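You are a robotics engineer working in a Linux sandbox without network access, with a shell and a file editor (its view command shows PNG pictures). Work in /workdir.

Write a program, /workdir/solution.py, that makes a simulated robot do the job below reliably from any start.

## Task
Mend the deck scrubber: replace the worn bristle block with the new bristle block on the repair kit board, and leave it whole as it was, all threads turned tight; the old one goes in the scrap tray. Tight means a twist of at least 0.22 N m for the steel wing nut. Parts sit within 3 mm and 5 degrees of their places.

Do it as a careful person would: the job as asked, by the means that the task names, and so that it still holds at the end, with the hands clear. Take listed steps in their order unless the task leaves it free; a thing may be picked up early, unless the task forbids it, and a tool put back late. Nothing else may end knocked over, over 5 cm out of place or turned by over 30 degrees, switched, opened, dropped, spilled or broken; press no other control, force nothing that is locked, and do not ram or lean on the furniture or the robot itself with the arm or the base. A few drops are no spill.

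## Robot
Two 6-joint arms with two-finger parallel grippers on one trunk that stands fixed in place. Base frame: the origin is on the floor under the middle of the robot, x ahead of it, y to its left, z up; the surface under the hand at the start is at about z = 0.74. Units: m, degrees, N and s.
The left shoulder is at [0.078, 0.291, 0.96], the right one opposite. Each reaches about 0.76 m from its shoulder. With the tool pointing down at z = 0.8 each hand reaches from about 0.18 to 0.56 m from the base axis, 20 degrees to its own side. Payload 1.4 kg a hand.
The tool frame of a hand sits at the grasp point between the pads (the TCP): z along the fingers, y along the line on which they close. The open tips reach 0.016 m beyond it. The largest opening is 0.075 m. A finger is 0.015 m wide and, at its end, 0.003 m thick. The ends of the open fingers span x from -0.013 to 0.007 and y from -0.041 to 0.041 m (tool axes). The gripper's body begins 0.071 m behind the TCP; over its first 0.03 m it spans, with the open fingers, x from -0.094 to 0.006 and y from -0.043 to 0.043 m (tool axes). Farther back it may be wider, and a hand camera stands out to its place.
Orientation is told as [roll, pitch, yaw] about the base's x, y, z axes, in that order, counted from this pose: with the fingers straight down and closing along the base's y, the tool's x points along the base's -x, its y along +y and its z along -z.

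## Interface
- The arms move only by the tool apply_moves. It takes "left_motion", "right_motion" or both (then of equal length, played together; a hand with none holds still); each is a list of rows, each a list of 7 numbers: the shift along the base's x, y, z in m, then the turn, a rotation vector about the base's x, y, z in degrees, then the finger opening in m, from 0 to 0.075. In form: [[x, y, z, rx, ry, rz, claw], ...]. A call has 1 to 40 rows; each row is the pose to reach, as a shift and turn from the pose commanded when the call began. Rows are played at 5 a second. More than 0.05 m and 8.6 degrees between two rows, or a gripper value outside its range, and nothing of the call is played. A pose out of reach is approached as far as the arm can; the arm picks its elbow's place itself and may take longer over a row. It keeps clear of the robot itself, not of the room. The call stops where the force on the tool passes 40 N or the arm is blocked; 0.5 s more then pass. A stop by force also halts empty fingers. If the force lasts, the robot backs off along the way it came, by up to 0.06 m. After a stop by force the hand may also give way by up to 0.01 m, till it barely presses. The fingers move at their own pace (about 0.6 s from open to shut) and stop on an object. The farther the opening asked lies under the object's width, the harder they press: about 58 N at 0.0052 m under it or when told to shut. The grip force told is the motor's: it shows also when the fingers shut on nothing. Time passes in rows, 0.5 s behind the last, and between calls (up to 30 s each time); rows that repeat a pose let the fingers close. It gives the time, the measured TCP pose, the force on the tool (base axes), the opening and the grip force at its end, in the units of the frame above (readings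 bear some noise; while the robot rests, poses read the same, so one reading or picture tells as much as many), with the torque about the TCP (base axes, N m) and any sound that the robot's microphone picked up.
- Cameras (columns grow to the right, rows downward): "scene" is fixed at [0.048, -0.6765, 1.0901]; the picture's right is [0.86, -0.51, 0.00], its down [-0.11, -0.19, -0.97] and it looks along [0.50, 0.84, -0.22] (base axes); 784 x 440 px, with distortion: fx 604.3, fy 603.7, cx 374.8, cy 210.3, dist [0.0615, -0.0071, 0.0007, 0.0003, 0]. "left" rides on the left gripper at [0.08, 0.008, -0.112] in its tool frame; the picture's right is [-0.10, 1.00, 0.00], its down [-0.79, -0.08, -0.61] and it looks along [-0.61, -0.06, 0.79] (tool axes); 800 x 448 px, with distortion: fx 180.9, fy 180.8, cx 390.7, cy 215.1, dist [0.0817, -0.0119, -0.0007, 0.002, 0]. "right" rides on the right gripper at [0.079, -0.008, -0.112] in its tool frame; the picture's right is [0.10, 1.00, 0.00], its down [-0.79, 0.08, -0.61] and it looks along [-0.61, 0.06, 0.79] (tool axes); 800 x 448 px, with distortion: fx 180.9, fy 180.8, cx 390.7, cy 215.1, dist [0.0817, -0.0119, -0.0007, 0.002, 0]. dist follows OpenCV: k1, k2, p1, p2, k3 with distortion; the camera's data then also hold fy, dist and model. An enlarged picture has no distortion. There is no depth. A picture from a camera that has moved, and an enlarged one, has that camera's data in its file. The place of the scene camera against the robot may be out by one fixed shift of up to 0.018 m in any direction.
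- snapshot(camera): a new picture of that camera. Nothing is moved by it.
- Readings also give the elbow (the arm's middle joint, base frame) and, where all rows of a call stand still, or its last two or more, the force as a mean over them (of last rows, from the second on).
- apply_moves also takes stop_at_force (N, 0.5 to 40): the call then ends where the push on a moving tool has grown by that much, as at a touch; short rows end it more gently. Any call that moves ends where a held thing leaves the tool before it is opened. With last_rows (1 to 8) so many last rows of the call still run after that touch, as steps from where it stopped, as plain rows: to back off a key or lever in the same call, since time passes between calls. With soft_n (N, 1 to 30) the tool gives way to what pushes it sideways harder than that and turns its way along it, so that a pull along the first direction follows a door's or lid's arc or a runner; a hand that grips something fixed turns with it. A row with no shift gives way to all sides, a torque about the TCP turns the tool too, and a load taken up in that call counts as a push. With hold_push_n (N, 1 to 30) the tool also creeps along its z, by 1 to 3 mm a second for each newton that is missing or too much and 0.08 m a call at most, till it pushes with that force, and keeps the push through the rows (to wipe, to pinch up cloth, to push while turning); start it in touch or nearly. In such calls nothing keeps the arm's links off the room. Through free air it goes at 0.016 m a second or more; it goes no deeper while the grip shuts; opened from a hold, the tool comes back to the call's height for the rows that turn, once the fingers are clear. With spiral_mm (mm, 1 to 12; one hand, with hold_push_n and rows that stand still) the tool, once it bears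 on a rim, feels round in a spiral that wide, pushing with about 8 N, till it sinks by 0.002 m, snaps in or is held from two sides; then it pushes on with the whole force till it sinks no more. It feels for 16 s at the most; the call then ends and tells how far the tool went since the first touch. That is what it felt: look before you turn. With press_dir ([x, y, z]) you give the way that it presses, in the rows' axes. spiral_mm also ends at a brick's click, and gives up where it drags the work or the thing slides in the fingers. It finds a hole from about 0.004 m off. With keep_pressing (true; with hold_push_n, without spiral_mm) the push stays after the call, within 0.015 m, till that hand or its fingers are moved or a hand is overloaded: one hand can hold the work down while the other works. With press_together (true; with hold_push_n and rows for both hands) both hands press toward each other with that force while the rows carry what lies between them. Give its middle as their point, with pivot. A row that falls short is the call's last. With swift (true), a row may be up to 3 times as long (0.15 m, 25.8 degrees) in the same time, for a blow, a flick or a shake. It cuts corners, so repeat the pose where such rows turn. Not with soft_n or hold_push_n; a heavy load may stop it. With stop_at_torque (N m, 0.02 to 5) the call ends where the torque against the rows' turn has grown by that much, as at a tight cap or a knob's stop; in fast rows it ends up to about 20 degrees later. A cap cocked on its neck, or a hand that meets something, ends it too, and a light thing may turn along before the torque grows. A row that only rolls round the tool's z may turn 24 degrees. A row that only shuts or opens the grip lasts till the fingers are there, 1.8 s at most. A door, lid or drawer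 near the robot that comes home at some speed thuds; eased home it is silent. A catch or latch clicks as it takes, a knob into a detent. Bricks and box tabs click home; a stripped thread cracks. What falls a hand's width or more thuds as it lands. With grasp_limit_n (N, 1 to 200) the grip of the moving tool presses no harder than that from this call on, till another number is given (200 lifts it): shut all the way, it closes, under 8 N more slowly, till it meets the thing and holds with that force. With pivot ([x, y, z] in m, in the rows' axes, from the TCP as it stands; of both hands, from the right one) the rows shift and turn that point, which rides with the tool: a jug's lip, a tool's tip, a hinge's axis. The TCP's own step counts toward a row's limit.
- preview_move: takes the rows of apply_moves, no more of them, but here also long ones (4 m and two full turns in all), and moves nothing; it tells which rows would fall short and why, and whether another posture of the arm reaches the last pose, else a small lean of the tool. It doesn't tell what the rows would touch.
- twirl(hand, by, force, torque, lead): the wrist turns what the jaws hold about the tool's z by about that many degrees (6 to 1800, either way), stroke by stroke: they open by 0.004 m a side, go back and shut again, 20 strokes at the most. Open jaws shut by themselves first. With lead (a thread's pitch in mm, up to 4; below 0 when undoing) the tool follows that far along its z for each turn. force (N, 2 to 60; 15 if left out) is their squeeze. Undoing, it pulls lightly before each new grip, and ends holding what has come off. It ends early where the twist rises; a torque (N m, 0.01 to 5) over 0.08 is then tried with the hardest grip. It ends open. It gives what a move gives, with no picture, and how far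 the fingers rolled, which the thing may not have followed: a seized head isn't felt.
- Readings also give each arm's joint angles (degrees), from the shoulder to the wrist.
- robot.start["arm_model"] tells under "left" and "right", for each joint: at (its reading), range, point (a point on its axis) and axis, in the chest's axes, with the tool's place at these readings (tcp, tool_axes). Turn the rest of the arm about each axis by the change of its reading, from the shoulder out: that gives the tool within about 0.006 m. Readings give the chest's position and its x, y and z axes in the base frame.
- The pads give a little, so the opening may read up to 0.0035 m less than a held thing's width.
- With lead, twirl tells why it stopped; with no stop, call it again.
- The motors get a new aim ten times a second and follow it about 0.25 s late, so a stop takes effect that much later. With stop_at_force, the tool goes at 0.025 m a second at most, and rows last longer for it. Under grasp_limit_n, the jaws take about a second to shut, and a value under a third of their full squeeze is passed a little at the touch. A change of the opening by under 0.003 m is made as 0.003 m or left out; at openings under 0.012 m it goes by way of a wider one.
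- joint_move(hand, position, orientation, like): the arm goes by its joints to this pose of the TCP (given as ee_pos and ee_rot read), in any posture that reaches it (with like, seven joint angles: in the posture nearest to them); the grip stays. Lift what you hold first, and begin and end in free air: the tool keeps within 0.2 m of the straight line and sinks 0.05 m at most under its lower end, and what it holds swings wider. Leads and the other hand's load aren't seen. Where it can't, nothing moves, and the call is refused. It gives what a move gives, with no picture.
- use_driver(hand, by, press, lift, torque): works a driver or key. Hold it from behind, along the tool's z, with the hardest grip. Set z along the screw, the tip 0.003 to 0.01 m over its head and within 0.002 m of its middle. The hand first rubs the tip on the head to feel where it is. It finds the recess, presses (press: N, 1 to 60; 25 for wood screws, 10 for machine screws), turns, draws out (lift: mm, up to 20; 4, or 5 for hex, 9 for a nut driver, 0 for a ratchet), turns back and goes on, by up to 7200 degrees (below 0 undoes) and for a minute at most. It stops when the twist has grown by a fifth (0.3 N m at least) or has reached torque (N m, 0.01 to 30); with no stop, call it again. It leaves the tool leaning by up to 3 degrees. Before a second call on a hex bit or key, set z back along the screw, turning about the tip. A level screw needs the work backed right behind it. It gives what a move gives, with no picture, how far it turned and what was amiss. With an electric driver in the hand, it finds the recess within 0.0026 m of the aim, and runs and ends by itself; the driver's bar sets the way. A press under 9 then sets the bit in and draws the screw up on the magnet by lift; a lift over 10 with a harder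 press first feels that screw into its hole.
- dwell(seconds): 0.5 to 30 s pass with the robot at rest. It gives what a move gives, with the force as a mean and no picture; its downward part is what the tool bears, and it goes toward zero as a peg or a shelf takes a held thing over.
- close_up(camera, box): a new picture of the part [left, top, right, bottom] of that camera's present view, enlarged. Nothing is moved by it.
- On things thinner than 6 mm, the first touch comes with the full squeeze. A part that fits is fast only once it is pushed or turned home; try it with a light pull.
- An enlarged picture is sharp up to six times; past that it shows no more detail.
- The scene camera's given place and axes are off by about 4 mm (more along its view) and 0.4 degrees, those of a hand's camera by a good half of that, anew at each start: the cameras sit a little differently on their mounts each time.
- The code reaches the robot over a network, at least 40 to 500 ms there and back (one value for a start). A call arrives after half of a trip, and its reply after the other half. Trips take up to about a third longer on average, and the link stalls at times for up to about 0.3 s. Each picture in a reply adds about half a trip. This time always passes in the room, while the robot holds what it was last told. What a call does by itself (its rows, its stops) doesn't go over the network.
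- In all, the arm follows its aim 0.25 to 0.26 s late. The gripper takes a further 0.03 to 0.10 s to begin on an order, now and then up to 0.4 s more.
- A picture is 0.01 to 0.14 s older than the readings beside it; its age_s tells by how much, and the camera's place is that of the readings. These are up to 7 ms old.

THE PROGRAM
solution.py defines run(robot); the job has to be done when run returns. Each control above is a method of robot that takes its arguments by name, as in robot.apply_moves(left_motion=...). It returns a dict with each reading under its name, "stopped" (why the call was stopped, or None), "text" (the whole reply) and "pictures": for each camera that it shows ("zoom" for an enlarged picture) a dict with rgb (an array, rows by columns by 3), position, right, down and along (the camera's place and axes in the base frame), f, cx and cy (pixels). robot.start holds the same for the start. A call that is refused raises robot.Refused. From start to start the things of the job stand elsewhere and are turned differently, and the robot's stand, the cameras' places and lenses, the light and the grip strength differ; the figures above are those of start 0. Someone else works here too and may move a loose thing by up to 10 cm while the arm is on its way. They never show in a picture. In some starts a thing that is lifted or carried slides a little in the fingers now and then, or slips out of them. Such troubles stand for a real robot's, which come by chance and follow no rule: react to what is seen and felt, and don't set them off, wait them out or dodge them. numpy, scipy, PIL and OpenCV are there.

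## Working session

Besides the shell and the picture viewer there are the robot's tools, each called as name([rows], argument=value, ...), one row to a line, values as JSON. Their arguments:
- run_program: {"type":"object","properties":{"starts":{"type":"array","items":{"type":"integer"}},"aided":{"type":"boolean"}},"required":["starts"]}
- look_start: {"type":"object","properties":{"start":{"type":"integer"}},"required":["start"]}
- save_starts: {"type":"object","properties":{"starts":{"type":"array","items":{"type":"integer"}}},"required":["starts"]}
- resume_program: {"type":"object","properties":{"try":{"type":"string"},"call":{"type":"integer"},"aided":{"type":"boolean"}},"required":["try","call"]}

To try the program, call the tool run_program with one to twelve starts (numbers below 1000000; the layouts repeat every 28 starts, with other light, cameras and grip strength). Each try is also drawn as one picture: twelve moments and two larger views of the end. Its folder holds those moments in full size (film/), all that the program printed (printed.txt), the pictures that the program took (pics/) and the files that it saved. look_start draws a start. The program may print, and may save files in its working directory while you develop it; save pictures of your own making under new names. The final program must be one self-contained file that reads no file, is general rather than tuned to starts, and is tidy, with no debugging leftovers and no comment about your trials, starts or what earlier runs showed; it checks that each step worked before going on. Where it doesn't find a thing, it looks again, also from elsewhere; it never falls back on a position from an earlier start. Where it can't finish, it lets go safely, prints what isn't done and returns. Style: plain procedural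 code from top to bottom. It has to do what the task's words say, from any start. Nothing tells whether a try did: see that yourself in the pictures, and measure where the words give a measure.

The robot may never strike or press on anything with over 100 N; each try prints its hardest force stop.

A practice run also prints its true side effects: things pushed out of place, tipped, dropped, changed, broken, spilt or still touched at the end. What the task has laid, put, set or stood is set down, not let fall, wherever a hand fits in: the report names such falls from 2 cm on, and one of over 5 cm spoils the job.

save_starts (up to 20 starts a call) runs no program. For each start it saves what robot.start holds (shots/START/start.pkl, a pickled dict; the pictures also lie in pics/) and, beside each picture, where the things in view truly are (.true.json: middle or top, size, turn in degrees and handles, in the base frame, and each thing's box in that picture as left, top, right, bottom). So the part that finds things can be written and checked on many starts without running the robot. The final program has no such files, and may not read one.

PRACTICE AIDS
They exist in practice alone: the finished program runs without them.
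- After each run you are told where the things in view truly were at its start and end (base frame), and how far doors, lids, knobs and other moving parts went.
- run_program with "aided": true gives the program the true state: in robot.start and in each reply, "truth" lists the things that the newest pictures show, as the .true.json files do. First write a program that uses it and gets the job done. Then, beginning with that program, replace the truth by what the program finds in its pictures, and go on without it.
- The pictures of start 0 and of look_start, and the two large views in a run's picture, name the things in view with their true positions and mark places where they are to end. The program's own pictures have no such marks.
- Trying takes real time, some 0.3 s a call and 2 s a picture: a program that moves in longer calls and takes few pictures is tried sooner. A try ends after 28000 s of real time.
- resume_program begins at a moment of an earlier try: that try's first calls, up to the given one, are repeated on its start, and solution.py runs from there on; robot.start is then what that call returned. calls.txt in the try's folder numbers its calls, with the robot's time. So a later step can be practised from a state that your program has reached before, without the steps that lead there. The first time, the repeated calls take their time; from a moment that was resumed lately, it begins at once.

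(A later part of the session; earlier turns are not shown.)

```bash
cd /workdir; sed -n 1,420p solution.py
```

```text
"""Mend the deck scrubber.

The wing nut and the clamp bar come off, the worn bristle block goes into the scrap tray, the new one is slid into its
slot, the bar goes back and the nut is turned tight. The joint readings are too coarse for such small parts, so before
each grip a hand fits the known shapes of the parts to a picture from its own camera.

Lengths are in mm and angles in degrees. Poses are 4 x 4 matrices, mostly in the holder's frame: its origin is on the
kit board under the stud, x points along the slots to their closed end, and y to the left along the clamp bar.
"""

from contextlib import suppress
from types import SimpleNamespace

import cv2
import numpy as np
from scipy.optimize import linprog
from scipy.spatial import ConvexHull
from scipy.spatial.transform import Rotation


class Trouble(Exception):
    """A step did not work."""


# ---------------------------------------------------------------- poses

DOWN = np.diag([-1.0, 1.0, -1.0])
FINGERTIP, TIP_CORNER = (0, 0, 16), (6.3, 0, 16)


def rotation(vector):
    return Rotation.from_rotvec(vector, degrees=True).as_matrix()


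def rotation_vector(matrix):
    return Rotation.from_matrix(matrix).as_rotvec(degrees=True)


def pose(matrix=np.eye(3), point=(0, 0, 0)):
    result = np.eye(4)
    result[:3, :3], result[:3, 3] = matrix, point
    return result


def inverse(T):
    return pose(T[:3, :3].T, -T[:3, :3].T @ T[:3, 3])


def carry(T, points):
    return np.asarray(points, float) @ T[:3, :3].T + T[:3, 3]


def place(x=0, y=0, z=0, yaw=0):
    return pose(rotation([0, 0, yaw]), (x, y, z))


def raised(T, height):
    return place(z=height) @ T


def level(T, height):
    return place(*T[:2, 3], height, heading(T))


def twist(six):
    return pose(rotation(six[3:]), six[:3])


def untwist(T):
    return np.r_[T[:3, 3], rotation_vector(T[:3, :3])]


def difference(A, B):
    """Shift and turn that lead from pose A to pose B, in the outer frame."""
    return np.r_[B[:3, 3] - A[:3, 3], rotation_vector(B[:3, :3] @ A[:3, :3].T)]


def moved(T, six):
    return pose(rotation(six[3:]) @ T[:3, :3], T[:3, 3] + six[:3])


def heading(T):
    return np.degrees(np.arctan2(T[1, 0], T[0, 0]))


def wrap(angle, period=360):
    return (angle + period / 2) % period - period / 2


def square(matrix):
    u, _, vt = np.linalg.svd(matrix)
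    return u @ vt


def tool(point, yaw=0, lean=0, roll=0, at=FINGERTIP):
    """Tool pose with its point `at` on `point`; the fingers' fins face `yaw` and the tips lead by `lean`."""
    R = rotation([0, 0, yaw]) @ rotation([roll, 0, 0]) @ rotation([0, -lean, 0]) @ DOWN
    return pose(R, np.asarray(point, float) - R @ at)


def attitude(T):
    """A tool pose as fingertip, tilt and yaw, which can be blended."""
    x, y, z, w = Rotation.from_matrix(T[:3, :3] @ DOWN).as_quat()
    yaw = wrap(2 * np.degrees(np.arctan2(z, w)))
    return np.r_[carry(T, FINGERTIP), rotation_vector(rotation([0, 0, -yaw]) @ T[:3, :3] @ DOWN)[:2], yaw]


def from_attitude(six):
    R = rotation([0, 0, six[5]]) @ rotation([*six[3:5], 0]) @ DOWN
    return pose(R, six[:3] - R @ FINGERTIP)


# ---------------------------------------------------------------- arm kinematics

JOINTS = [0, 1, 3, 4, 5, 6]


def arm_model(start, name):
    model = start['arm_model'][name]
    chest = pose(square(np.array(start['chest axes']).T), np.array(start['chest position']) * 1000)
    axes = np.array(model['axis'])[JOINTS] @ chest[:3, :3].T
    return SimpleNamespace(
        rest=np.array(model['at'])[JOINTS], limits=np.array(model['range'])[JOINTS],
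        points=carry(chest, np.array(model['point'])[JOINTS] * 1000), axes=axes / np.linalg.norm(axes, axis=1)[:, None],
        tool=chest @ pose(square(np.array(model['tool_axes']).T), np.array(model['tcp']) * 1000))


def forward(arm, angles):
    """Tool pose at these joint angles, and its change per degree of each joint."""
    T, axes, points = np.eye(4), [], []
    for R, axis, point in zip(rotation(arm.axes * (angles - arm.rest)[:, None]), arm.axes, arm.points):
        axes.append(T[:3, :3] @ axis)
        points.append(carry(T, point))
        T = T @ pose(R, point - R @ point)
    T = T @ arm.tool
    return T, np.vstack([np.radians(np.cross(axes, T[:3, 3] - points)).T, np.transpose(axes)])


def backward(arm, goal, angles, limits):
    """Joint angles within the limits for a tool pose, and by how much they miss it."""
    weight = np.array([1, 1, 1, 3, 3, 3])
    for _ in range(40):
        T, J = forward(arm, angles)
        miss = difference(T, goal) * weight
        if np.linalg.norm(miss) < 0.01:
            break
        J = J * weight[:, None]
        step = np.linalg.solve(J.T @ J + 0.003 * np.eye(6), J.T @ miss)
        angles = np.clip(angles + step * min(1, 20 / np.abs(step).max()), *limits.T)
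    return angles, np.linalg.norm(miss)


# ---------------------------------------------------------------- shapes, as lists of convex solids

def solid(points, colour='', edges=True):
    points = np.asarray(points, float)
    hull = ConvexHull(points)
    normals = hull.equations[:, :3]
    found = [(*np.delete(facet, k), i, j) for i, facet in enumerate(hull.simplices)
             for k, j in enumerate(hull.neighbors[i]) if j > i and normals[i] @ normals[j] < 0.99999]
    a, b, i, j = np.transpose(found)
    return SimpleNamespace(
        points=points, planes=np.unique(hull.equations.round(5) + 0.0, axis=0), colour=colour, edges=edges,
        a=points[a], b=points[b], left=normals[i], right=normals[j], sharp=(normals[i] * normals[j]).sum(1) < 0.85)


def corners(shape):
    return np.vstack([body.points for body in shape])


def prism(outline, bottom, top, colour='', edges=True):
    return solid([(x, y, z) for z in (bottom, top) for x, y in outline], colour, edges)


def cuboid(x0, x1, y0, y1, bottom, top, colour='', edges=True):
    return prism([(x0, y0), (x1, y0), (x1, y1), (x0, y1)], bottom, top, colour, edges)


def post(y, rings, colour=''):
    turns = np.arange(20) * np.pi / 10
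    return solid([(r * np.cos(t), y + r * np.sin(t), z) for r, z in rings for t in turns], colour)


def mirrored(half, y=0):
    return [(x, y + side * width) for x, width in half for side in (-1, 1)]


def block_shape(colour, bristles, height):
    """Origin under the middle of the flange; x points to the end that goes in first."""
    tufts = [(x, y, z) for z, half in ((23.85, [(-19, 15.5), (38, 15.5)]), (height, [(-20.5, 17.5), (39.5, 17.5)]))
             for x, y in mirrored(half)]
    return [prism(mirrored([(-40, 21.5), (37, 21.5), (40, 18.5)]), 0, 5.6, colour),
            cuboid(-20.2, 38.9, -16.45, 16.45, 5.6, 23.85, colour), solid(tufts, bristles, False)]


def finger_shape(opening, margin=0.0):
    """Both fingers in the tool frame: their ends alone, or with a margin the whole gripper as a screen."""
    end = [(6.3, 0.33, 15.6), (6.3, 1.4, 16.1), (6.3, 3, 15.6), (-5.7, 0.33, 15.6), (-5.7, 3, 15.6),
           (6.5, 2.1, -10), (6.5, 7.4, -10), (-32, 2.1, -10), (-32, 4.1, -10)]
    root = end[5:] + [(7, 4, -71), (7, 23, -55), (-95, 4, -71), (-75, 21, -55)]
    pad = np.array([(x, y, z) for x in (-1, 1) for y in (-1, 1) for z in (-1, 1)]) * margin
    pieces = [(np.array(piece)[:, None] + pad).reshape(-1, 3) for piece in ([end, root] if margin else [end])]
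    return [solid((piece + (0, opening / 2, 0)) * (1, side, 1), 'dark', not margin)
            for piece in pieces for side in (-1, 1)]


PLATE_TOP, BAR_SEAT, BAR_THICK, STUD_TOP, PIN_Y = 11.8, 17.5, 10.95, 39.5, 113.0
SLOTS, SEATED_X, TRAY_FLOOR, TABLE_TOP = (-84, -28, 28, 84), 34.0, 4.0, -9.0
NUT_SEAT, BOARD_LEVEL = BAR_SEAT + BAR_THICK, 749.0

HOLDER = [cuboid(-35.9, 77.8, -122, 122, 0, PLATE_TOP), cuboid(74, 78.7, -122, 122, PLATE_TOP, 21.5),
          post(0, [(4, PLATE_TOP), (4, STUD_TOP - 1.5), (2.8, STUD_TOP)])]
HOLDER += [post(y, [(3, PLATE_TOP), (3, 31.6), (1.9, 33.7)]) for y in (-PIN_Y, PIN_Y)]
HOLDER += [prism(mirrored(half, y), bottom, top) for y in (-112, -56, 0, 56, 112) for half, bottom, top in (
    ([(21.1, 7.6), (25, 9.7), (74, 9.7)], 18.7, 21.45), ([(14.1, 2.8), (18.3, 5.8), (74, 5.8)], PLATE_TOP, 18.7))]
BOARD = [cuboid(-91.1, 118.2, -310, 310, -9, 0, 'wood')]
BOARD += [cuboid(x, x + a, side * 123.65 + side * b, side * 131.2, 0, 5.9) for side in (-1, 1)
          for x, a, b in ((-45, 7.55, -23.85), (-45, 31.4, 0), (87.85, -7.55, -23.85), (87.85, -31.4, 0))]
BAR = [cuboid(-11, 11, -122, 122, 0, BAR_THICK, 'red')]
BAR += [post(y, [(r, BAR_THICK), (r, BAR_THICK + 0.02)], 'dark') for y, r in ((-PIN_Y, 4.5), (0, 5.2), (PIN_Y, 4.5))]
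TRAY = [cuboid(*sides, 0, top, 'orange', False) for *sides, top in (
    (-75, 75, -60, 60, TRAY_FLOOR), (-75, -71, -60, 60, 28), (71, 75, -60, 60, 28),
    (-75, 75, -60, -56, 28), (-75, 75, 56, 60, 28))]
WING_OUTLINE = (7.5, 2.5), (7.5, 10.5), (12.7, 20.3), (17.5, 20.5), (19.5, 18), (18.2, 7)
NUT = [post(0, [(8.5, 0), (8.5, 10.5)])]
NUT += [solid([(x, side * r, z) for x in (-1.9, 1.9) for r, z in WING_OUTLINE]) for side in (-1, 1)]
NEW_BLOCK, WORN_BLOCK = block_shape('blue', 'gold', 53.5), block_shape('grey', 'grey', 35.5)


# ---------------------------------------------------------------- fitting shapes to a picture
# A scene is a list of (shape, pose in the camera's frame).

WIDE_VIEW, WORK_VIEW = [190, 10, 590, 234], [220, 70, 560, 260]
LOW_VIEW, TIP_VIEW = [220, 130, 560, 320], [315, 150, 465, 234]
SHADES = dict(red=(16, -7, -9), blue=(-8, -2, 10), gold=(9, 1, -10), orange=(18, -2, -16), wood=(6, 0, -6),
              grey=(-5, -5, -3), dark=(-10, -10, -10))
HUES = dict(red=(358, 12, 0.22), orange=(21, 11, 0.42), gold=(42, 13, 0.5), blue=(217, 15, 0.3), grey=None)


def project(view, points):
    depth = np.maximum(points[..., 2], 0.1)
    x, y = points[..., 0] / depth, points[..., 1] / depth
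    if 'dist' in view:
        k1, k2, p1, p2, k3 = view['dist']
        r2 = x * x + y * y
        gain = 1 + r2 * (k1 + r2 * (k2 + r2 * k3))
        x, y = x * gain + 2 * p1 * x * y + p2 * (r2 + 2 * x * x), y * gain + p1 * (r2 + 2 * y * y) + 2 * p2 * x * y
        x = np.where(r2 > 5.5, 1e3, x)
    return np.stack([view['cx'] + view['f'] * x, view['cy'] + view.get('fy', view['f']) * y], -1)


def camera_pose(view):
    return pose(square(np.array([view['right'], view['down'], view['along']]).T), np.array(view['position']) * 1000)


def in_picture(view, points, border=4):
    pixels, (height, width) = project(view, points), view['rgb'].shape[:2]
    return (points[..., 2] > 20) & (pixels >= border).all(-1) & (pixels < (width - border, height - border)).all(-1)


def tint(view, colour):
    """How much each pixel has this colour, from 0 to 1. Dark backgrounds are not grey; glare in the tray is orange."""
    if colour not in view:
        smooth = cv2.GaussianBlur(view['rgb'].astype(np.float32) / 255, (0, 0), 0.8)
        hue, saturation, value = cv2.split(cv2.cvtColor(smooth, cv2.COLOR_RGB2HSV))
        if colour == 'grey':
            ramps = (0.52 - value / np.percentile(value, 90)) / 0.1, (0.07 - saturation * value) / 0.04
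        else:
            middle, width, faintest = HUES[colour]
            ramps = (width - np.abs(wrap(hue - middle))) / 6, (saturation - faintest) / 0.1, (value - 0.12) / 0.06
        image = cv2.morphologyEx(np.clip(np.array(ramps) + 0.5, 0, 1).prod(0), cv2.MORPH_CLOSE, np.ones((9, 9)))
        if colour == 'grey':
            image = cv2.morphologyEx(image, cv2.MORPH_TOPHAT, np.ones((151, 151)))
        if colour == 'orange':
            for blob in cv2.findContours(np.uint8(image > 0.4), cv2.RETR_EXTERNAL, cv2.CHAIN_APPROX_SIMPLE)[0]:
                cv2.fillConvexPoly(image, cv2.convexHull(blob), 1)
        view[colour] = image
    return view[colour]


def lookup(image, pixels):
    u, v = np.rint(pixels[..., 0]).astype(int), np.rint(pixels[..., 1]).astype(int)
    height, width = image.shape
    inside = (u >= 0) & (u < width) & (v >= 0) & (v < height)
    return np.where(inside, image[v.clip(0, height - 1), u.clip(0, width - 1)], 0)


def trace(scene, rays, shrink=0.0):
    """Depth (in ray lengths) and colour of the first solid on each ray from the camera."""
    depth, colour = np.full(len(rays), np.inf), np.full(len(rays), '', 'U8')
    for shape, T in scene:
        eye, local = inverse(T)[:3, 3], rays @ T[:3, :3]
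        for body in shape:
            slope = body.planes[:, :3] @ local.T
            cut = -(body.planes[:, :3] @ eye + body.planes[:, 3] + shrink)[:, None] / np.where(slope == 0, 1e-12, slope)
            enter, leave = np.where(slope < 0, cut, 0).max(0), np.where(slope >= 0, cut, np.inf).min(0)
            hit = (enter < leave) & (enter < depth)
            depth[hit], colour[hit] = enter[hit], body.colour
    return depth, colour


def outline(view, shape, T, screens, gap=6):
    """Points along the visible edges of a shape, and the edges' directions, in the shape's frame."""
    eye, starts, ends = inverse(T)[:3, 3], [], []
    for body in shape:
        if body.edges:
            left, right = ((body.left * (eye - body.a)).sum(1) > 0), ((body.right * (eye - body.a)).sum(1) > 0)
            drawn = (left != right) | (left & right & body.sharp)
            starts.append(body.a[drawn])
            ends.append(body.b[drawn])
    starts, along = np.vstack(starts), np.vstack(ends) - np.vstack(starts)
    lengths = np.linalg.norm(along, axis=1)
    counts = np.ceil(lengths / 0.7).astype(int)
    edge = np.repeat(np.arange(len(counts)), counts)
    stride = along[edge] / counts[edge, None]
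    points = starts[edge] + stride * (np.arange(len(edge)) - (np.cumsum(counts) - counts)[edge] + 0.5)[:, None]
    run = np.linalg.norm(project(view, carry(T, points + stride)) - project(view, carry(T, points)), axis=1)
    seen = np.diff(np.cumsum(run * in_picture(view, carry(T, points))) // gap, prepend=0) > 0
    seen[seen] = trace([(shape, T)] + screens, carry(T, points[seen]), 0.2)[0] >= 1
    return points[seen], (along / lengths[:, None])[edge[seen]]


def rays_through(view, pixels):
    return np.c_[(pixels - (view['cx'], view['cy'])) / view['f'], np.ones(len(pixels))]


def nearest_edges(view, scene, points, directions, reach):
    """For each outline point of the scene's first shape: the picture's edge near it, the way across, and a weight.

    Far off, only the step in colour that the scene foretells counts; close by, any edge that is not against it."""
    if 'smooth' not in view:
        view['smooth'] = cv2.GaussianBlur(np.sqrt(view['rgb'].astype(np.float32) / 255), (0, 0), 0.7)
    pixels = project(view, carry(scene[0][1], points))
    along = project(view, carry(scene[0][1], points + 0.1 * directions)) - pixels
    along /= np.linalg.norm(along, axis=1)[:, None] + 1e-12
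    across = along[:, ::-1] * (-1, 1)
    sides = trace(scene, rays_through(view, np.vstack([pixels + 2 * across, pixels - 2 * across])))[1]
    foretold = np.subtract(*np.array([SHADES.get(side, (0, 0, 0)) for side in sides]).reshape(2, -1, 3)) / 100
    size = np.linalg.norm(foretold, axis=1)

    steps = np.arange(-reach - 1.5, reach + 1.51, 0.5)
    grid = pixels[:, None] + steps[:, None] * across[:, None]
    profile = sum(cv2.remap(view['smooth'], (grid + k * along[:, None]).astype(np.float32), None, cv2.INTER_LINEAR,
                            borderMode=cv2.BORDER_REPLICATE) for k in range(-2, 3))
    change, steps = (profile[:, 4:] - profile[:, :-4]) / 10, steps[3:-3]
    agreed = (change * foretold[:, None]).sum(-1) / (size[:, None] + 1e-9)
    grey = change.mean(-1)
    strength = np.sqrt(grey ** 2 + 3 * ((change - grey[..., None]) ** 2).sum(-1)) * (agreed > -0.004)
    if reach > 4 and np.mean(size > 0.05) > 0.15:
        strength = 1.7 * agreed.clip(0) * (size > 0.05)[:, None]

    before, peak, after = strength[:, :-2], strength[:, 1:-1], strength[:, 2:]
    merit = np.where((peak >= before) & (peak > after), peak * np.exp(-0.5 * (steps / (0.7 * reach)) ** 2), 0)
    best = np.arange(len(points)), merit.argmax(1)
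    before, peak, after = before[best], peak[best], after[best]
    vertex = 0.5 * (before - after) / np.minimum(before - 2 * peak + after, -1e-9)
    offset = steps[best[1]] + 0.5 * np.clip(vertex, -1, 1)
    return pixels + offset[:, None] * across, across, (merit[best] > 0) * np.clip((peak - 0.004) / 0.03, 0, 1)


def fit(view, shape, T, screens, reaches, spread, riders=()):
    """Pull a shape onto the picture's edges; `spread` is how far (mm, degrees) it may be from T in its own axes.

    Screens and riders may hide it; the riders' poses count from the shape's. Gives the pose, the share of the visible
    outline that lies on edges, and the number of points on that outline."""
    first, stiffness = T, np.diag(1 / np.square(spread, dtype=float))
    for reach in reaches:
        others = screens + [(other, T @ where) for other, where in riders]
        points, directions = outline(view, shape, T, others, 10 if reach > 4 else 6)
        if len(points) < 8:
            return first, 0.0, 0
        found, across, weight = nearest_edges(view, [(shape, T)] + others, points, directions, reach)
        for power in (1, 1, 2, 2):
            misses = [((project(view, carry(T @ twist(step), points)) - found) * across).sum(1)
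                      for step in np.eye(7, 6, -1) * 0.01]
            J = (np.array(misses[1:]) - misses[0]).T / 0.01
            trust = weight / (1 + (misses[0] / (0.3 * reach)) ** 2) ** power
            T = T @ twist(-np.linalg.solve(J.T @ (J * trust[:, None]) + stiffness,
                                           J.T @ (trust * misses[0]) + stiffness @ untwist(inverse(first) @ T)))
    return T, np.mean(np.minimum(2 * weight, 1) * np.exp(-0.5 * (misses[0] / 0.7) ** 2)), len(points)


def best_fit(view, shape, guesses, screens, reaches, spread):
    """The best of the fits from several guesses, and its score."""
    fits = [fit(view, shape, guess, screens, reaches, spread) for guess in guesses]
    return max(fits, key=lambda found: found[1] * found[2] ** 0.5)[:2]


def around(T, distance):
    return [T @ place(x * distance, y * distance) for x, y in ((0, 0), (1, 0), (-1, 0), (0, 1), (0, -1))]


def evidence(view, colour, screens):
    """For each pixel, how much it speaks for this colour; nothing where a known thing is the cause."""
    neutral = 0.58 if colour == 'red' else 0.4
    image = ((tint(view, colour) - neutral) / (1 - neutral)).astype(np.float32)
    for shape, T in screens:
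        for body in shape:
            points = carry(T, body.points)
            pixels = project(view, points)[(points[:, 2] > 5) & (np.abs(project(view, points)) < 5000).all(1)]
            if body.colour in (colour, 'dark') and len(pixels) > 2:
                cv2.fillConvexPoly(image, cv2.convexHull(pixels.astype(np.int32)), 0)
    return image


def coloured_points(view, shape, T, gap):
    """Points about `gap` apart on those faces of a shape at T that are turned to the camera, by colour."""
    points = carry(T, corners(shape))
    sight = 100 * (points.mean(0) - inverse(view['frame'])[:3, 3])
    eye, sideways = points.mean(0) - sight, np.linalg.svd(sight[None])[2][1:]
    spans = (points - points.mean(0)) @ sideways.T
    grid = np.meshgrid(*[np.arange(low + gap / 2, high, gap) for low, high in zip(spans.min(0), spans.max(0))])
    rays = sight + np.stack(grid, -1).reshape(-1, 2) @ sideways
    depth, colours = trace([(shape, place(*-eye) @ T)], rays)
    return {colour: eye + rays[colours == colour] * depth[colours == colour, None]
            for colour in HUES if colour in colours}


def lattice(x, y, step):
    """Points on a level, up to x and y from the origin."""
```

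```bash
cd /workdir; sed -n 420,940p solution.py
```

```text
    """Points on a level, up to x and y from the origin."""
    ticks = [np.arange(-(half // step), half // step + 1) * step for half in (x, y)]
    return np.stack(np.meshgrid(*ticks, [0]), -1).reshape(-1, 3)


def search(view, shape, T, screens, reach, step, turns):
    """Slide and turn a shape on its level to where its colours fit best. Gives the pose and its merit (up to 1)."""
    shifts = lattice(reach, reach, step)[:, None]
    images = {colour: evidence(view, colour, screens) for colour in HUES.keys() & {body.colour for body in shape}}
    size = np.ptp(corners(shape), axis=0)
    found = []
    for turn in turns:
        turned = place(*T[:3, 3], turn) @ pose(T[:3, :3])
        patches = coloured_points(view, shape, turned, np.sqrt(size[0] * size[1]) / 15)
        score = sum(lookup(images[colour], project(view, carry(view['frame'], points + shifts))).sum(1)
                    for colour, points in patches.items())
        found.append((score.max(), place(*shifts[score.argmax(), 0]) @ turned, sum(map(len, patches.values()))))
    score, T, count = max(found, key=lambda entry: entry[0])
    return T, score / count


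def edge_merits(view, shape, T, shifts):
    """For each shift of a shape from T, how well the picture's edges run along its outline."""
    if 'grain' not in view:
        grey = cv2.GaussianBlur(np.sqrt(view['rgb'].mean(2) / 255), (0, 0), 1)
        slope = np.gradient(grey, axis=1) + 1j * np.gradient(grey, axis=0)
        grain = -slope ** 2 / (np.abs(slope) ** 2 + 0.012 ** 2)
        view['grain'] = cv2.GaussianBlur(grain.real, (0, 0), 1) + 1j * cv2.GaussianBlur(grain.imag, (0, 0), 1)
    seen = view['frame'] @ T
    points, directions = outline(view, shape, seen, [], 4)
    along = (project(view, carry(seen, points + 0.1 * directions)) - project(view, carry(seen, points))) @ (1, 1j)
    grain = lookup(view['grain'], project(view, carry(view['frame'], carry(T, points) + shifts[:, None])))
    return (grain * np.exp(-2j * np.angle(along))).real.sum(1) / (len(points) + 10)


def transformed(shape, T):
    return [solid(carry(T, body.points), body.colour, body.edges) for body in shape]


# ---------------------------------------------------------------- the hands: where they truly are, and moving them
# All goals are true tool poses in the holder's frame. Each hand learns from its own camera by how much its joints
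# read wrong and where the holder stands (its `belief`: six joint offsets, then the holder's x, y, z and yaw).

DRIFT, SEEING_NOISE = np.array([0, 0, 0, 0.1, 0.1, 0.2, 1, 1, 1, 0.05]), np.array([0.3] * 3 + [0.15] * 3)


def ask(job, control, **arguments):
    try:
        return getattr(job.robot, control)(**arguments)
    except job.robot.Refused as refusal:
        raise Trouble('the robot refuses: %s' % refusal) from None


def read_pose(hand):
    reply = hand.job.reply
    R = Rotation.from_euler('xyz', reply[hand.name + '_ee_rot'], degrees=True).as_matrix() @ DOWN
    return pose(R, np.array(reply[hand.name + '_ee_pos']) * 1000)


def new_hand(job, name, side):
    hand = SimpleNamespace(name=name, side=side, job=job, arm=arm_model(job.reply, name), mount=None, lost=True,
                           belief=np.zeros(10), doubt=np.diag(np.square([0, 1.5, 1.5, 3, 3, 3, 0, 0, 0, 0])),
                           trim=np.zeros(6), load=None, claw=75.0)
    hand.command = hand.aim = hand.goal = read_pose(hand)
    hand.last_seen = angles(hand)
    return hand


def angles(hand):
    return np.array(hand.job.reply[hand.name + '_joint angles'])[JOINTS]


def opening(hand):
    return hand.job.reply[hand.name + '_gripper_width'] * 1000


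def holder_frame(hand):
    return place(*hand.belief[6:])


def true_pose(hand, belief=None):
    belief = hand.belief if belief is None else belief
    error = inverse(forward(hand.arm, angles(hand))[0]) @ forward(hand.arm, angles(hand) + belief[:6])[0]
    return inverse(place(*belief[6:])) @ read_pose(hand) @ error


def learn(hand, seen):
    """One step of a Kalman filter, from a tool pose that was seen."""
    hand.doubt += np.diag((DRIFT * (1 + np.linalg.norm(angles(hand) - hand.last_seen) / 50)) ** 2)
    hand.last_seen, before = angles(hand), hand.belief
    for _ in range(3):
        now = true_pose(hand)
        J = np.array([difference(now, true_pose(hand, hand.belief + step)) for step in np.eye(10) * 0.01]).T / 0.01
        gain = hand.doubt @ J.T @ np.linalg.inv(J @ hand.doubt @ J.T + np.diag(SEEING_NOISE ** 2))
        hand.belief = before + gain @ (difference(now, seen) + J @ (hand.belief - before))
    hand.doubt = hand.doubt - gain @ J @ hand.doubt


def ease(hand, *goals):
    """The elbow's least bend at these goals, or 0 if one is out of reach. A stretched arm is unsteady."""
    margins = np.c_[hand.belief[:6].clip(min=0), hand.belief[:6].clip(max=0)] + np.outer([2, 2, 20, 3, 2, 1.5], [1, -1])
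    limits, least = hand.arm.limits + margins, 180
    for goal in goals:
        wanted = holder_frame(hand) @ goal
        seed = np.r_[hand.arm.rest[:5], np.clip(hand.side * attitude(wanted)[5] + 30, -100, 100)]
        joints, miss = backward(hand.arm, wanted, seed, limits)
        if miss > 0.5:
            return 0
        least = min(least, joints[2] - hand.belief[2])
    return least


def start_afresh(hand):
    """Count further moves from where the hand has come to rest."""
    hand.command = hand.aim = read_pose(hand)
    hand.goal, hand.trim = true_pose(hand), np.zeros(6)


def play(hand, poses, **options):
    """Play a list of commanded poses. Tells whether the robot stopped early."""
    job = hand.job
    for first in range(0, len(poses), 40):
        rows = [np.r_[difference(hand.command, T), hand.claw] for T in poses[first:first + 40]]
        options[hand.name + '_motion'] = np.divide(rows, (1000, 1000, 1000, 1, 1, 1, 1000)).tolist()
        job.reply = ask(job, 'apply_moves', **options)
        hand.command = poses[first:first + 40][-1]
        stopped = job.reply['stopped'] or 'out of reach' in job.reply['text']
        if stopped:
            start_afresh(hand)
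        if hand.load:
            hand.load.pose = true_pose(hand) @ hand.held
            if opening(hand) < hand.width / 2:
                lost, hand.load = hand.load, None
                lost.pose = resting(job, lost, lost.pose)
                raise lose(lost, 'slipped out of the fingers')
        if stopped:
            return True
    return False


def move(hand, *goals, step=10, turn=6, **options):
    """Go through the goals in rows of at most `step` mm and `turn` degrees, with the wrist's roll within its stops."""
    joints, last, poses, stops = angles(hand) + hand.belief[:6], hand.command, [], hand.arm.limits[5] + (1.5, -1.5)
    for hand.goal in goals:
        wanted = holder_frame(hand) @ hand.goal
        joints = backward(hand.arm, wanted, joints, hand.arm.limits + [-10, 10])[0]
        readings = joints - hand.belief[:6]
        readings[5] = np.clip(readings[5], *stops)
        T, J = forward(hand.arm, readings)
        hand.aim = wanted @ inverse(forward(hand.arm, joints)[0]) @ T
        roll = readings[5] + hand.trim[3:] @ J[3:, 5]
        hand.trim -= (roll - np.clip(roll, *stops)) * J[:, 5]
        leg = difference(last, moved(hand.aim, hand.trim))
        count = max(1, int(np.ceil(max(np.linalg.norm(leg[:3]) / step, np.linalg.norm(leg[3:]) / turn) - 0.05)))
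        poses += [moved(last, leg * (k + 1) / count) for k in range(count)]
        last = poses[-1]
    return play(hand, poses, **options)


def way(hand, start, goal, leg=np.inf):
    """Poses that take the fingertips straight from start to goal; the fins never swing past the robot's side."""
    frame = holder_frame(hand)
    a, b = attitude(frame @ start), attitude(frame @ goal)
    count = int(max(np.linalg.norm((b - a)[:3]) // leg, np.linalg.norm((b - a)[3:]) // 7.5)) + 1
    return [inverse(frame) @ from_attitude(a + (b - a) * (k + 1) / count) for k in range(count)]


def from_shoulder(hand, T):
    return (T[:3, 3] - carry(inverse(holder_frame(hand)), hand.arm.points[0]))[:2]


def within_reach(hand, T, bend=33, most=130):
    """The tool pose T, up to `most` nearer to the shoulder if the elbow would else be bent too little."""
    out = from_shoulder(hand, T)
    nearer = (place(*-out * distance / np.linalg.norm(out)) @ T for distance in range(0, most, 6))
    return next((near for near in nearer if ease(hand, near) > bend), T)


def easy_way(hand, start, goal):
    return [within_reach(hand, T, 27, 45) for T in way(hand, start, goal)[:-1]] + [goal]


def travel(hand, *goals):
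    """Go through free air, and back again if something is in the way."""
    hand.trim = np.zeros(6)
    for goal in goals:
        start = true_pose(hand)
        move(hand, *easy_way(hand, start, goal), step=35, turn=8)
        miss = difference(true_pose(hand), goal)
        if np.linalg.norm(miss[:3]) > 18 or np.linalg.norm(miss[3:]) > 7:
            move(hand, *easy_way(hand, hand.goal, start), step=35, turn=8)
            start_afresh(hand)
            raise Trouble('the %s hand does not get where it has to go' % hand.name)
    for _ in range(3):
        if np.linalg.norm(shortfall(hand)[:2]) > 5:
            correct(hand, 0.7)
            move(hand, hand.goal)


def at_least(T, height):
    """The tool pose T with the fingertips at this height at least."""
    return raised(T, max(0, height - carry(T, FINGERTIP)[2]))


def way_up(hand, T):
    """Poses that lead from T to above everything on the board."""
    high = within_reach(hand, at_least(T, 92))
    return [at_least(T, 70), high] if carry(T, FINGERTIP)[2] < 65 and np.abs(high - T)[:2, 3].max() > 1 else [high]


def rise(hand):
    if carry(true_pose(hand), FINGERTIP)[2] < 85:
        travel(hand, *way_up(hand, true_pose(hand)))


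def fly(hand, goal):
    """Go to a goal by a way that leads over everything on the board."""
    if np.linalg.norm(difference(true_pose(hand), goal) / (20, 20, np.inf, 15, 15, 15)) > 1:
        rise(hand)
        if carry(goal, FINGERTIP)[2] < 85:
            travel(hand, *way_up(hand, goal)[::-1])
    travel(hand, goal)


def park(hand):
    """Take a hand up and back to its own side."""
    goal = inverse(holder_frame(hand)) @ tool((300, 330 * hand.side, 960), 0, 10)
    if np.linalg.norm(difference(true_pose(hand), goal)) > 30:
        rise(hand)
        travel(hand, goal)


def jaws(hand, claw, force=200):
    hand.claw = claw
    play(hand, [hand.command] * 3, grasp_limit_n=force)
    return opening(hand)


def shortfall(hand):
    """By how much the soft joints miss their aim, along the holder's axes."""
    return difference(read_pose(hand), hand.aim)[:3] @ holder_frame(hand)[:3, :3]


def correct(hand, gain):
    """Make up for the shortfall in later moves."""
    hand.trim += gain * np.clip(difference(read_pose(hand), hand.aim), -5, 5)


def settle(hand, goal, within=0.6):
    """Creep up on a goal in free air."""
    for _ in range(6):
        move(hand, goal)
        if np.linalg.norm(shortfall(hand) * (1, 1, 0.4)) < within:
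            return
        correct(hand, 0.4)


def descend(hand, goal):
    """Come down on a goal in stages, each of which corrects the one before. Tells whether the hand got there."""
    for height, gain in ((11, 0.8), (0, 0.8), (0, 0.6), (0, 0.6)):
        correct(hand, gain)
        move(hand, raised(goal, height), step=5)
        above = true_pose(hand)[2, 3] - goal[2, 3]
        if height == 0 and not 2 < above < 5:
            break
    return above < 3


def grasp(hand, goal, width, force=200):
    """Come down around a thing and shut the fingers. If they don't meet its width, open them and go back up."""
    claw, hover = hand.claw, hand.goal
    if descend(hand, goal) and abs(jaws(hand, 0, force) - width) < 1.8:
        return True
    jaws(hand, claw)
    travel(hand, hover)
    return False


def release(hand, claw, height):
    hand.load = None
    jaws(hand, claw)
    move(hand, raised(hand.goal, height))


# ---------------------------------------------------------------- looking

def new_part(job, name, shape, T, fixed=False):
    """A thing on the board with its pose in the holder's frame; a fixed one sits in the holder and helps to find it."""
    job.parts[name] = SimpleNamespace(name=name, shape=shape, pose=T, fixed=fixed, lost=False)
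    return job.parts[name]


def known_parts(job, *without):
    return [part for part in job.parts.values() if not part.lost and all(part is not other for other in without)]


def lose(part, what):
    part.lost, part.fixed = True, False
    return Trouble('the %s %s' % (part.name, what))


def picture(hand, box):
    view = dict(ask(hand.job, 'close_up', camera=hand.name, box=box)['pictures']['zoom'])
    mount = inverse(camera_pose(view)) @ read_pose(hand) if hand.mount is None else hand.mount
    view['frame'] = mount @ inverse(true_pose(hand))
    return view


def calibrate(hand):
    """Find the open fingertips against the bare table, which tells how the camera sits on its mount."""
    for y in (190, 100, 280):
        travel(hand, tool((410, y * hand.side, 945), 0, 25))
        view = picture(hand, TIP_VIEW)
        guesses = [guess for distance in (4, 8) for guess in around(view['frame'] @ true_pose(hand), distance)]
        mount, score = best_fit(view, finger_shape(opening(hand)), guesses, [],
                                (40, 24, 14, 8, 5, 3, 2), (4, 4, 4, 0.1, 0.1, 0.1))
        if score > 0.24:
            hand.mount = mount
            return
    raise Trouble('the %s camera does not show its fingers' % hand.name)


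def hand_screens(hand, without=None):
    """What rides with the hand and hides the view."""
    load = [(hand.load.shape, hand.mount @ hand.held)] if hand.load and hand.load is not without else []
    return [(finger_shape(opening(hand), 1.5), hand.mount)] + load


def screens(hand, view, without):
    """Everything known that may hide a part from this hand's camera."""
    parts = known_parts(hand.job, without, hand.load)
    return [(part.shape, view['frame'] @ part.pose) for part in parts] + hand_screens(hand, without)


def assembly(job):
    return [body for part in job.parts.values() if part.fixed for body in transformed(part.shape, part.pose)]


def fit_holder(hand, view, frame, reaches, spread=(20, 20, 20, 10, 10, 10), board=()):
    """Fit the holder and all that sits in it, alone or along with the board, on which it has some play."""
    parts = known_parts(hand.job, hand.load)
    loose = [(part.shape, part.pose) for part in parts if not part.fixed and part.shape is not board]
    return fit(view, [*assembly(hand.job), *board], frame, hand_screens(hand), reaches, spread, loose)


def frame_guesses(hand, view):
    yield from around(view['frame'], 5) + around(view['frame'], 11)[1:]
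    yield view['frame'] @ search(view, assembly(hand.job), place(), hand_screens(hand), 40, 4, range(-6, 7, 3))[0]


def align(hand, view):
    """Bring the view and the hand's belief into line with the holder, if enough of it shows. False if that fails."""
    if len(outline(view, assembly(hand.job), view['frame'], hand_screens(hand))[0]) < 240:
        return True
    shifted = fit_holder(hand, view, view['frame'], (10, 7, 5, 3), (2, 2, 1, 0.15, 0.15, 0.15))[0]
    fits = [fit_holder(hand, view, shifted, (3, 2, 2)), fit_holder(hand, view, view['frame'], (7, 5, 3, 2, 2))]
    for guess in frame_guesses(hand, view):
        rough = fit_holder(hand, view, guess, (20, 12, 7), board=BOARD)[0]
        fits.append(fit_holder(hand, view, rough, (5, 3, 2, 2)))
        frame, score, count = max(fits, key=lambda found: found[1] * (found[2] > 180))
        if len(fits) >= 4 and score > 0.47:
            break
    if score > 0.4 and count > 180:
        view['frame'] = frame
        learn(hand, inverse(frame) @ hand.mount)
    return view['frame'] is frame


def look(hand, box=WORK_VIEW):
    """A picture of the holder from where the hand is; a second one if the arm was not yet at rest."""
    for _ in range(2):
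        view = picture(hand, box)
        if align(hand, view):
            return view
        hand.job.reply = ask(hand.job, 'dwell', seconds=1)
    hand.lost = True
    raise Trouble('the %s hand has lost sight of the holder' % hand.name)


def worn_slot(view):
    """The slot that shows no bright new bristles, if just one of them does."""
    points = [[(x, slot + y, 52) for x in range(25, 66, 10) for y in (-8, 0, 8)] for slot in SLOTS]
    brass = lookup(tint(view, 'gold'), project(view, carry(view['frame'], points))).mean(1)
    return SLOTS[brass.argmin()] if brass.min() < 0.2 and np.sort(brass)[1] > 0.4 else None


def find_holder(hand):
    """Look for the holder from high up, by its colours and then by its edges."""
    job = hand.job
    for x, y in ((420, 45), (440, 110), (380, 0), (440, 200), (330, 160)):
        with suppress(Trouble):
            travel(hand, inverse(holder_frame(hand)) @ tool((x, y * hand.side, 958), 0, 15))
        view, fingers = picture(hand, WIDE_VIEW), hand_screens(hand)
        T = inverse(holder_frame(hand)) @ place(x + 30, 0, BOARD_LEVEL)
        for reach, step, turns in ((200, 10, range(-90, 91, 6)), (15, 3, range(-8, 9, 2))):
            T, merit = search(view, assembly(job), T, fingers, reach, step, turns)
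        T = holder_frame(hand) @ T
        hand.belief[6:] = *T[:3, 3], heading(T)
        hand.doubt[6:, 6:] += np.diag(np.square([20, 20, 5, 4]))
        view['frame'] = hand.mount @ inverse(true_pose(hand))
        ends = carry(view['frame'], [(x, y, BAR_SEAT) for x in (0, 70) for y in (-PIN_Y, PIN_Y)])
        if merit > 0.1 and in_picture(view, ends).all() and align(hand, view) and (job.slot or worn_slot(view)):
            hand.lost = False
            return view
    raise Trouble('the scrubber is nowhere to be seen')


def take_turn(hand):
    """Get the other hand out of the way, and make sure that this one knows where the holder stands."""
    park(hand.job.left if hand is hand.job.right else hand.job.right)
    if hand.lost:
        find_holder(hand)


def see(hand, view, part, guesses, spread, reaches=(10, 6, 3, 2)):
    """Fit a part to a view. Gives its pose and the score of the fit."""
    guesses = [view['frame'] @ guess for guess in guesses]
    T, score = best_fit(view, part.shape, guesses, screens(hand, view, part), reaches, spread)
    T = inverse(view['frame']) @ T
    return T, score


# ---------------------------------------------------------------- finding loose things

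def heights(job, part, points):
    """How high the other things reach under these points."""
    far = 1e6
    scene = [(other.shape, raised(other.pose, -far)) for other in known_parts(job, part)]
    return np.maximum(far * (1 - trace(scene, np.c_[points[:, :2], np.full(len(points), -far)])[0]), TABLE_TOP)


def resting(job, part, T):
    """The pose in which a part comes to lie when it is let down at T: with its middle as low as its base allows."""
    base = lattice(*part.shape[0].points.max(0)[:2] * 0.88, 3)
    floor = heights(job, part, carry(level(T, 0), base))
    height, along, across = linprog([1, 0, 0], -np.c_[np.ones(len(base)), base[:, :2]], -floor, bounds=(None, None)).x
    return level(T, height) @ pose(rotation(np.degrees(np.arctan([across, -along, 0]))))


def views_of(hand, part):
    """Pictures from above of the place where a part was, and then of the places beside it; each with its place.

    From over the tray the holder shows only end on, which is too little to go by."""
    x, y = from_shoulder(hand, part.pose)
    there = place(*part.pose[:2, 3], 0, np.degrees(np.arctan2(y, x)))
    for x, y in ((0, 0), (-30, 70), (-30, -70), (70, 0), (-80, 0)):
        fly(hand, within_reach(hand, there @ tool((x - 20, y, 125 if part.shape is NUT else 155), 0, 15)))
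        view = picture(hand, WIDE_VIEW)
        if part.shape is not TRAY:
            align(hand, view)
        yield view, there @ place(x, y)


def turn_step(part):
    return 1600 / np.ptp(part.shape[0].points, axis=0).max()


def nearby(hand, view, part, T, flips=(0,)):
    """Where a part's colours fit best close to T, and the merit of that."""
    hiding, turns = screens(hand, view, part), np.arange(-4, 5) * 0.3 * turn_step(part)
    fits = [search(view, part.shape, T @ place(yaw=flip), hiding, 22, 2, turns) for flip in flips]
    return max(fits, key=lambda found: found[1])


def by_colour(hand, view, part, there):
    """Poses in which a coloured part may lie."""
    turns = np.arange(0, 360, turn_step(part))
    T = search(view, part.shape, raised(there, 8), screens(hand, view, part), 150, 8, turns)[0]
    found = [nearby(hand, view, part, level(T, height), (0, 180)) for height in (0, 12, 25)]
    return [resting(hand.job, part, guess) for T, merit in found if merit > 0.2 for guess in around(T, 3)]


def by_edges(hand, view, part, there):
    """Poses in which a small steel part may lie."""
    shifts, found = lattice(60, 60, 1.5), []
    shifts[:, 2] = heights(hand.job, part, there[:3, 3] + shifts)
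    shifts = shifts[shifts[:, 2] < NUT_SEAT + 1]
    for turn in range(0, 180, 12):
        T = place(*there[:3, 3], turn)
        merits = edge_merits(view, part.shape, T, shifts)
        found.append((merits.max(), place(*shifts[merits.argmax()]) @ T))
    return [T for _, T in sorted(found, key=lambda entry: -entry[0])[:8]]


def find(hand, part, means, least, *seats):
    """Look for a part that is not where it was thought to be; it may also sit in one of these seats."""
    for view, there in views_of(hand, part):
        guesses = [part.pose, *seats, *means(hand, view, part, there)]
        T, score = see(hand, view, part, guesses, (4, 4, 0.5, 1, 1, 4), (8, 5, 3, 2))
        if score > least:
            part.pose, part.lost = T, False
            return
    raise Trouble('the %s is nowhere to be seen' % part.name)


# ---------------------------------------------------------------- carrying

def take(hand, part, grip, box, spread, put_away=None):
    """Note that the hand holds a part by this grip, how to see it there, and how to get rid of it after a mishap."""
    hand.load, hand.width, hand.grip, hand.held, part.fixed = part, opening(hand), grip, inverse(grip), False
    hand.box, hand.spread, hand.put_away = box, spread, put_away


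def holding(hand, T):
    """The tool pose that has the held part at T. A part that has swung far in the fingers stays aslant, above T."""
    swing = rotation_vector((hand.grip @ hand.held)[:3, :3])
    slant = pose(rotation(swing * max(0, 1 - 10 / (np.linalg.norm(swing) + 1e-9))))
    return raised(T @ slant, -carry(slant, corners(hand.load.shape))[:, 2].min()) @ inverse(hand.held)


def see_load(hand):
    """Measure how the part sits in the fingers; it may have slid down or swung about them."""
    part, view, now = hand.load, picture(hand, hand.box), true_pose(hand)
    T, score = see(hand, view, part, around(now @ hand.held, 2), hand.spread)
    if score < 0.5:
        tip = place(*FINGERTIP)
        swings = [tip @ pose(rotation([0, angle, 0])) @ inverse(tip) for angle in range(-30, 31, 15)]
        guesses = [raised(now @ swing @ hand.held, -drop) for swing in swings for drop in (0, 5, 10, 16)]
        T = see(hand, view, part, [T] + guesses, hand.spread)[0]
        T, score = see(hand, view, part, around(T, 2) + [raised(T, 3), raised(T, -3)], hand.spread)
    if score < 0.3:
```

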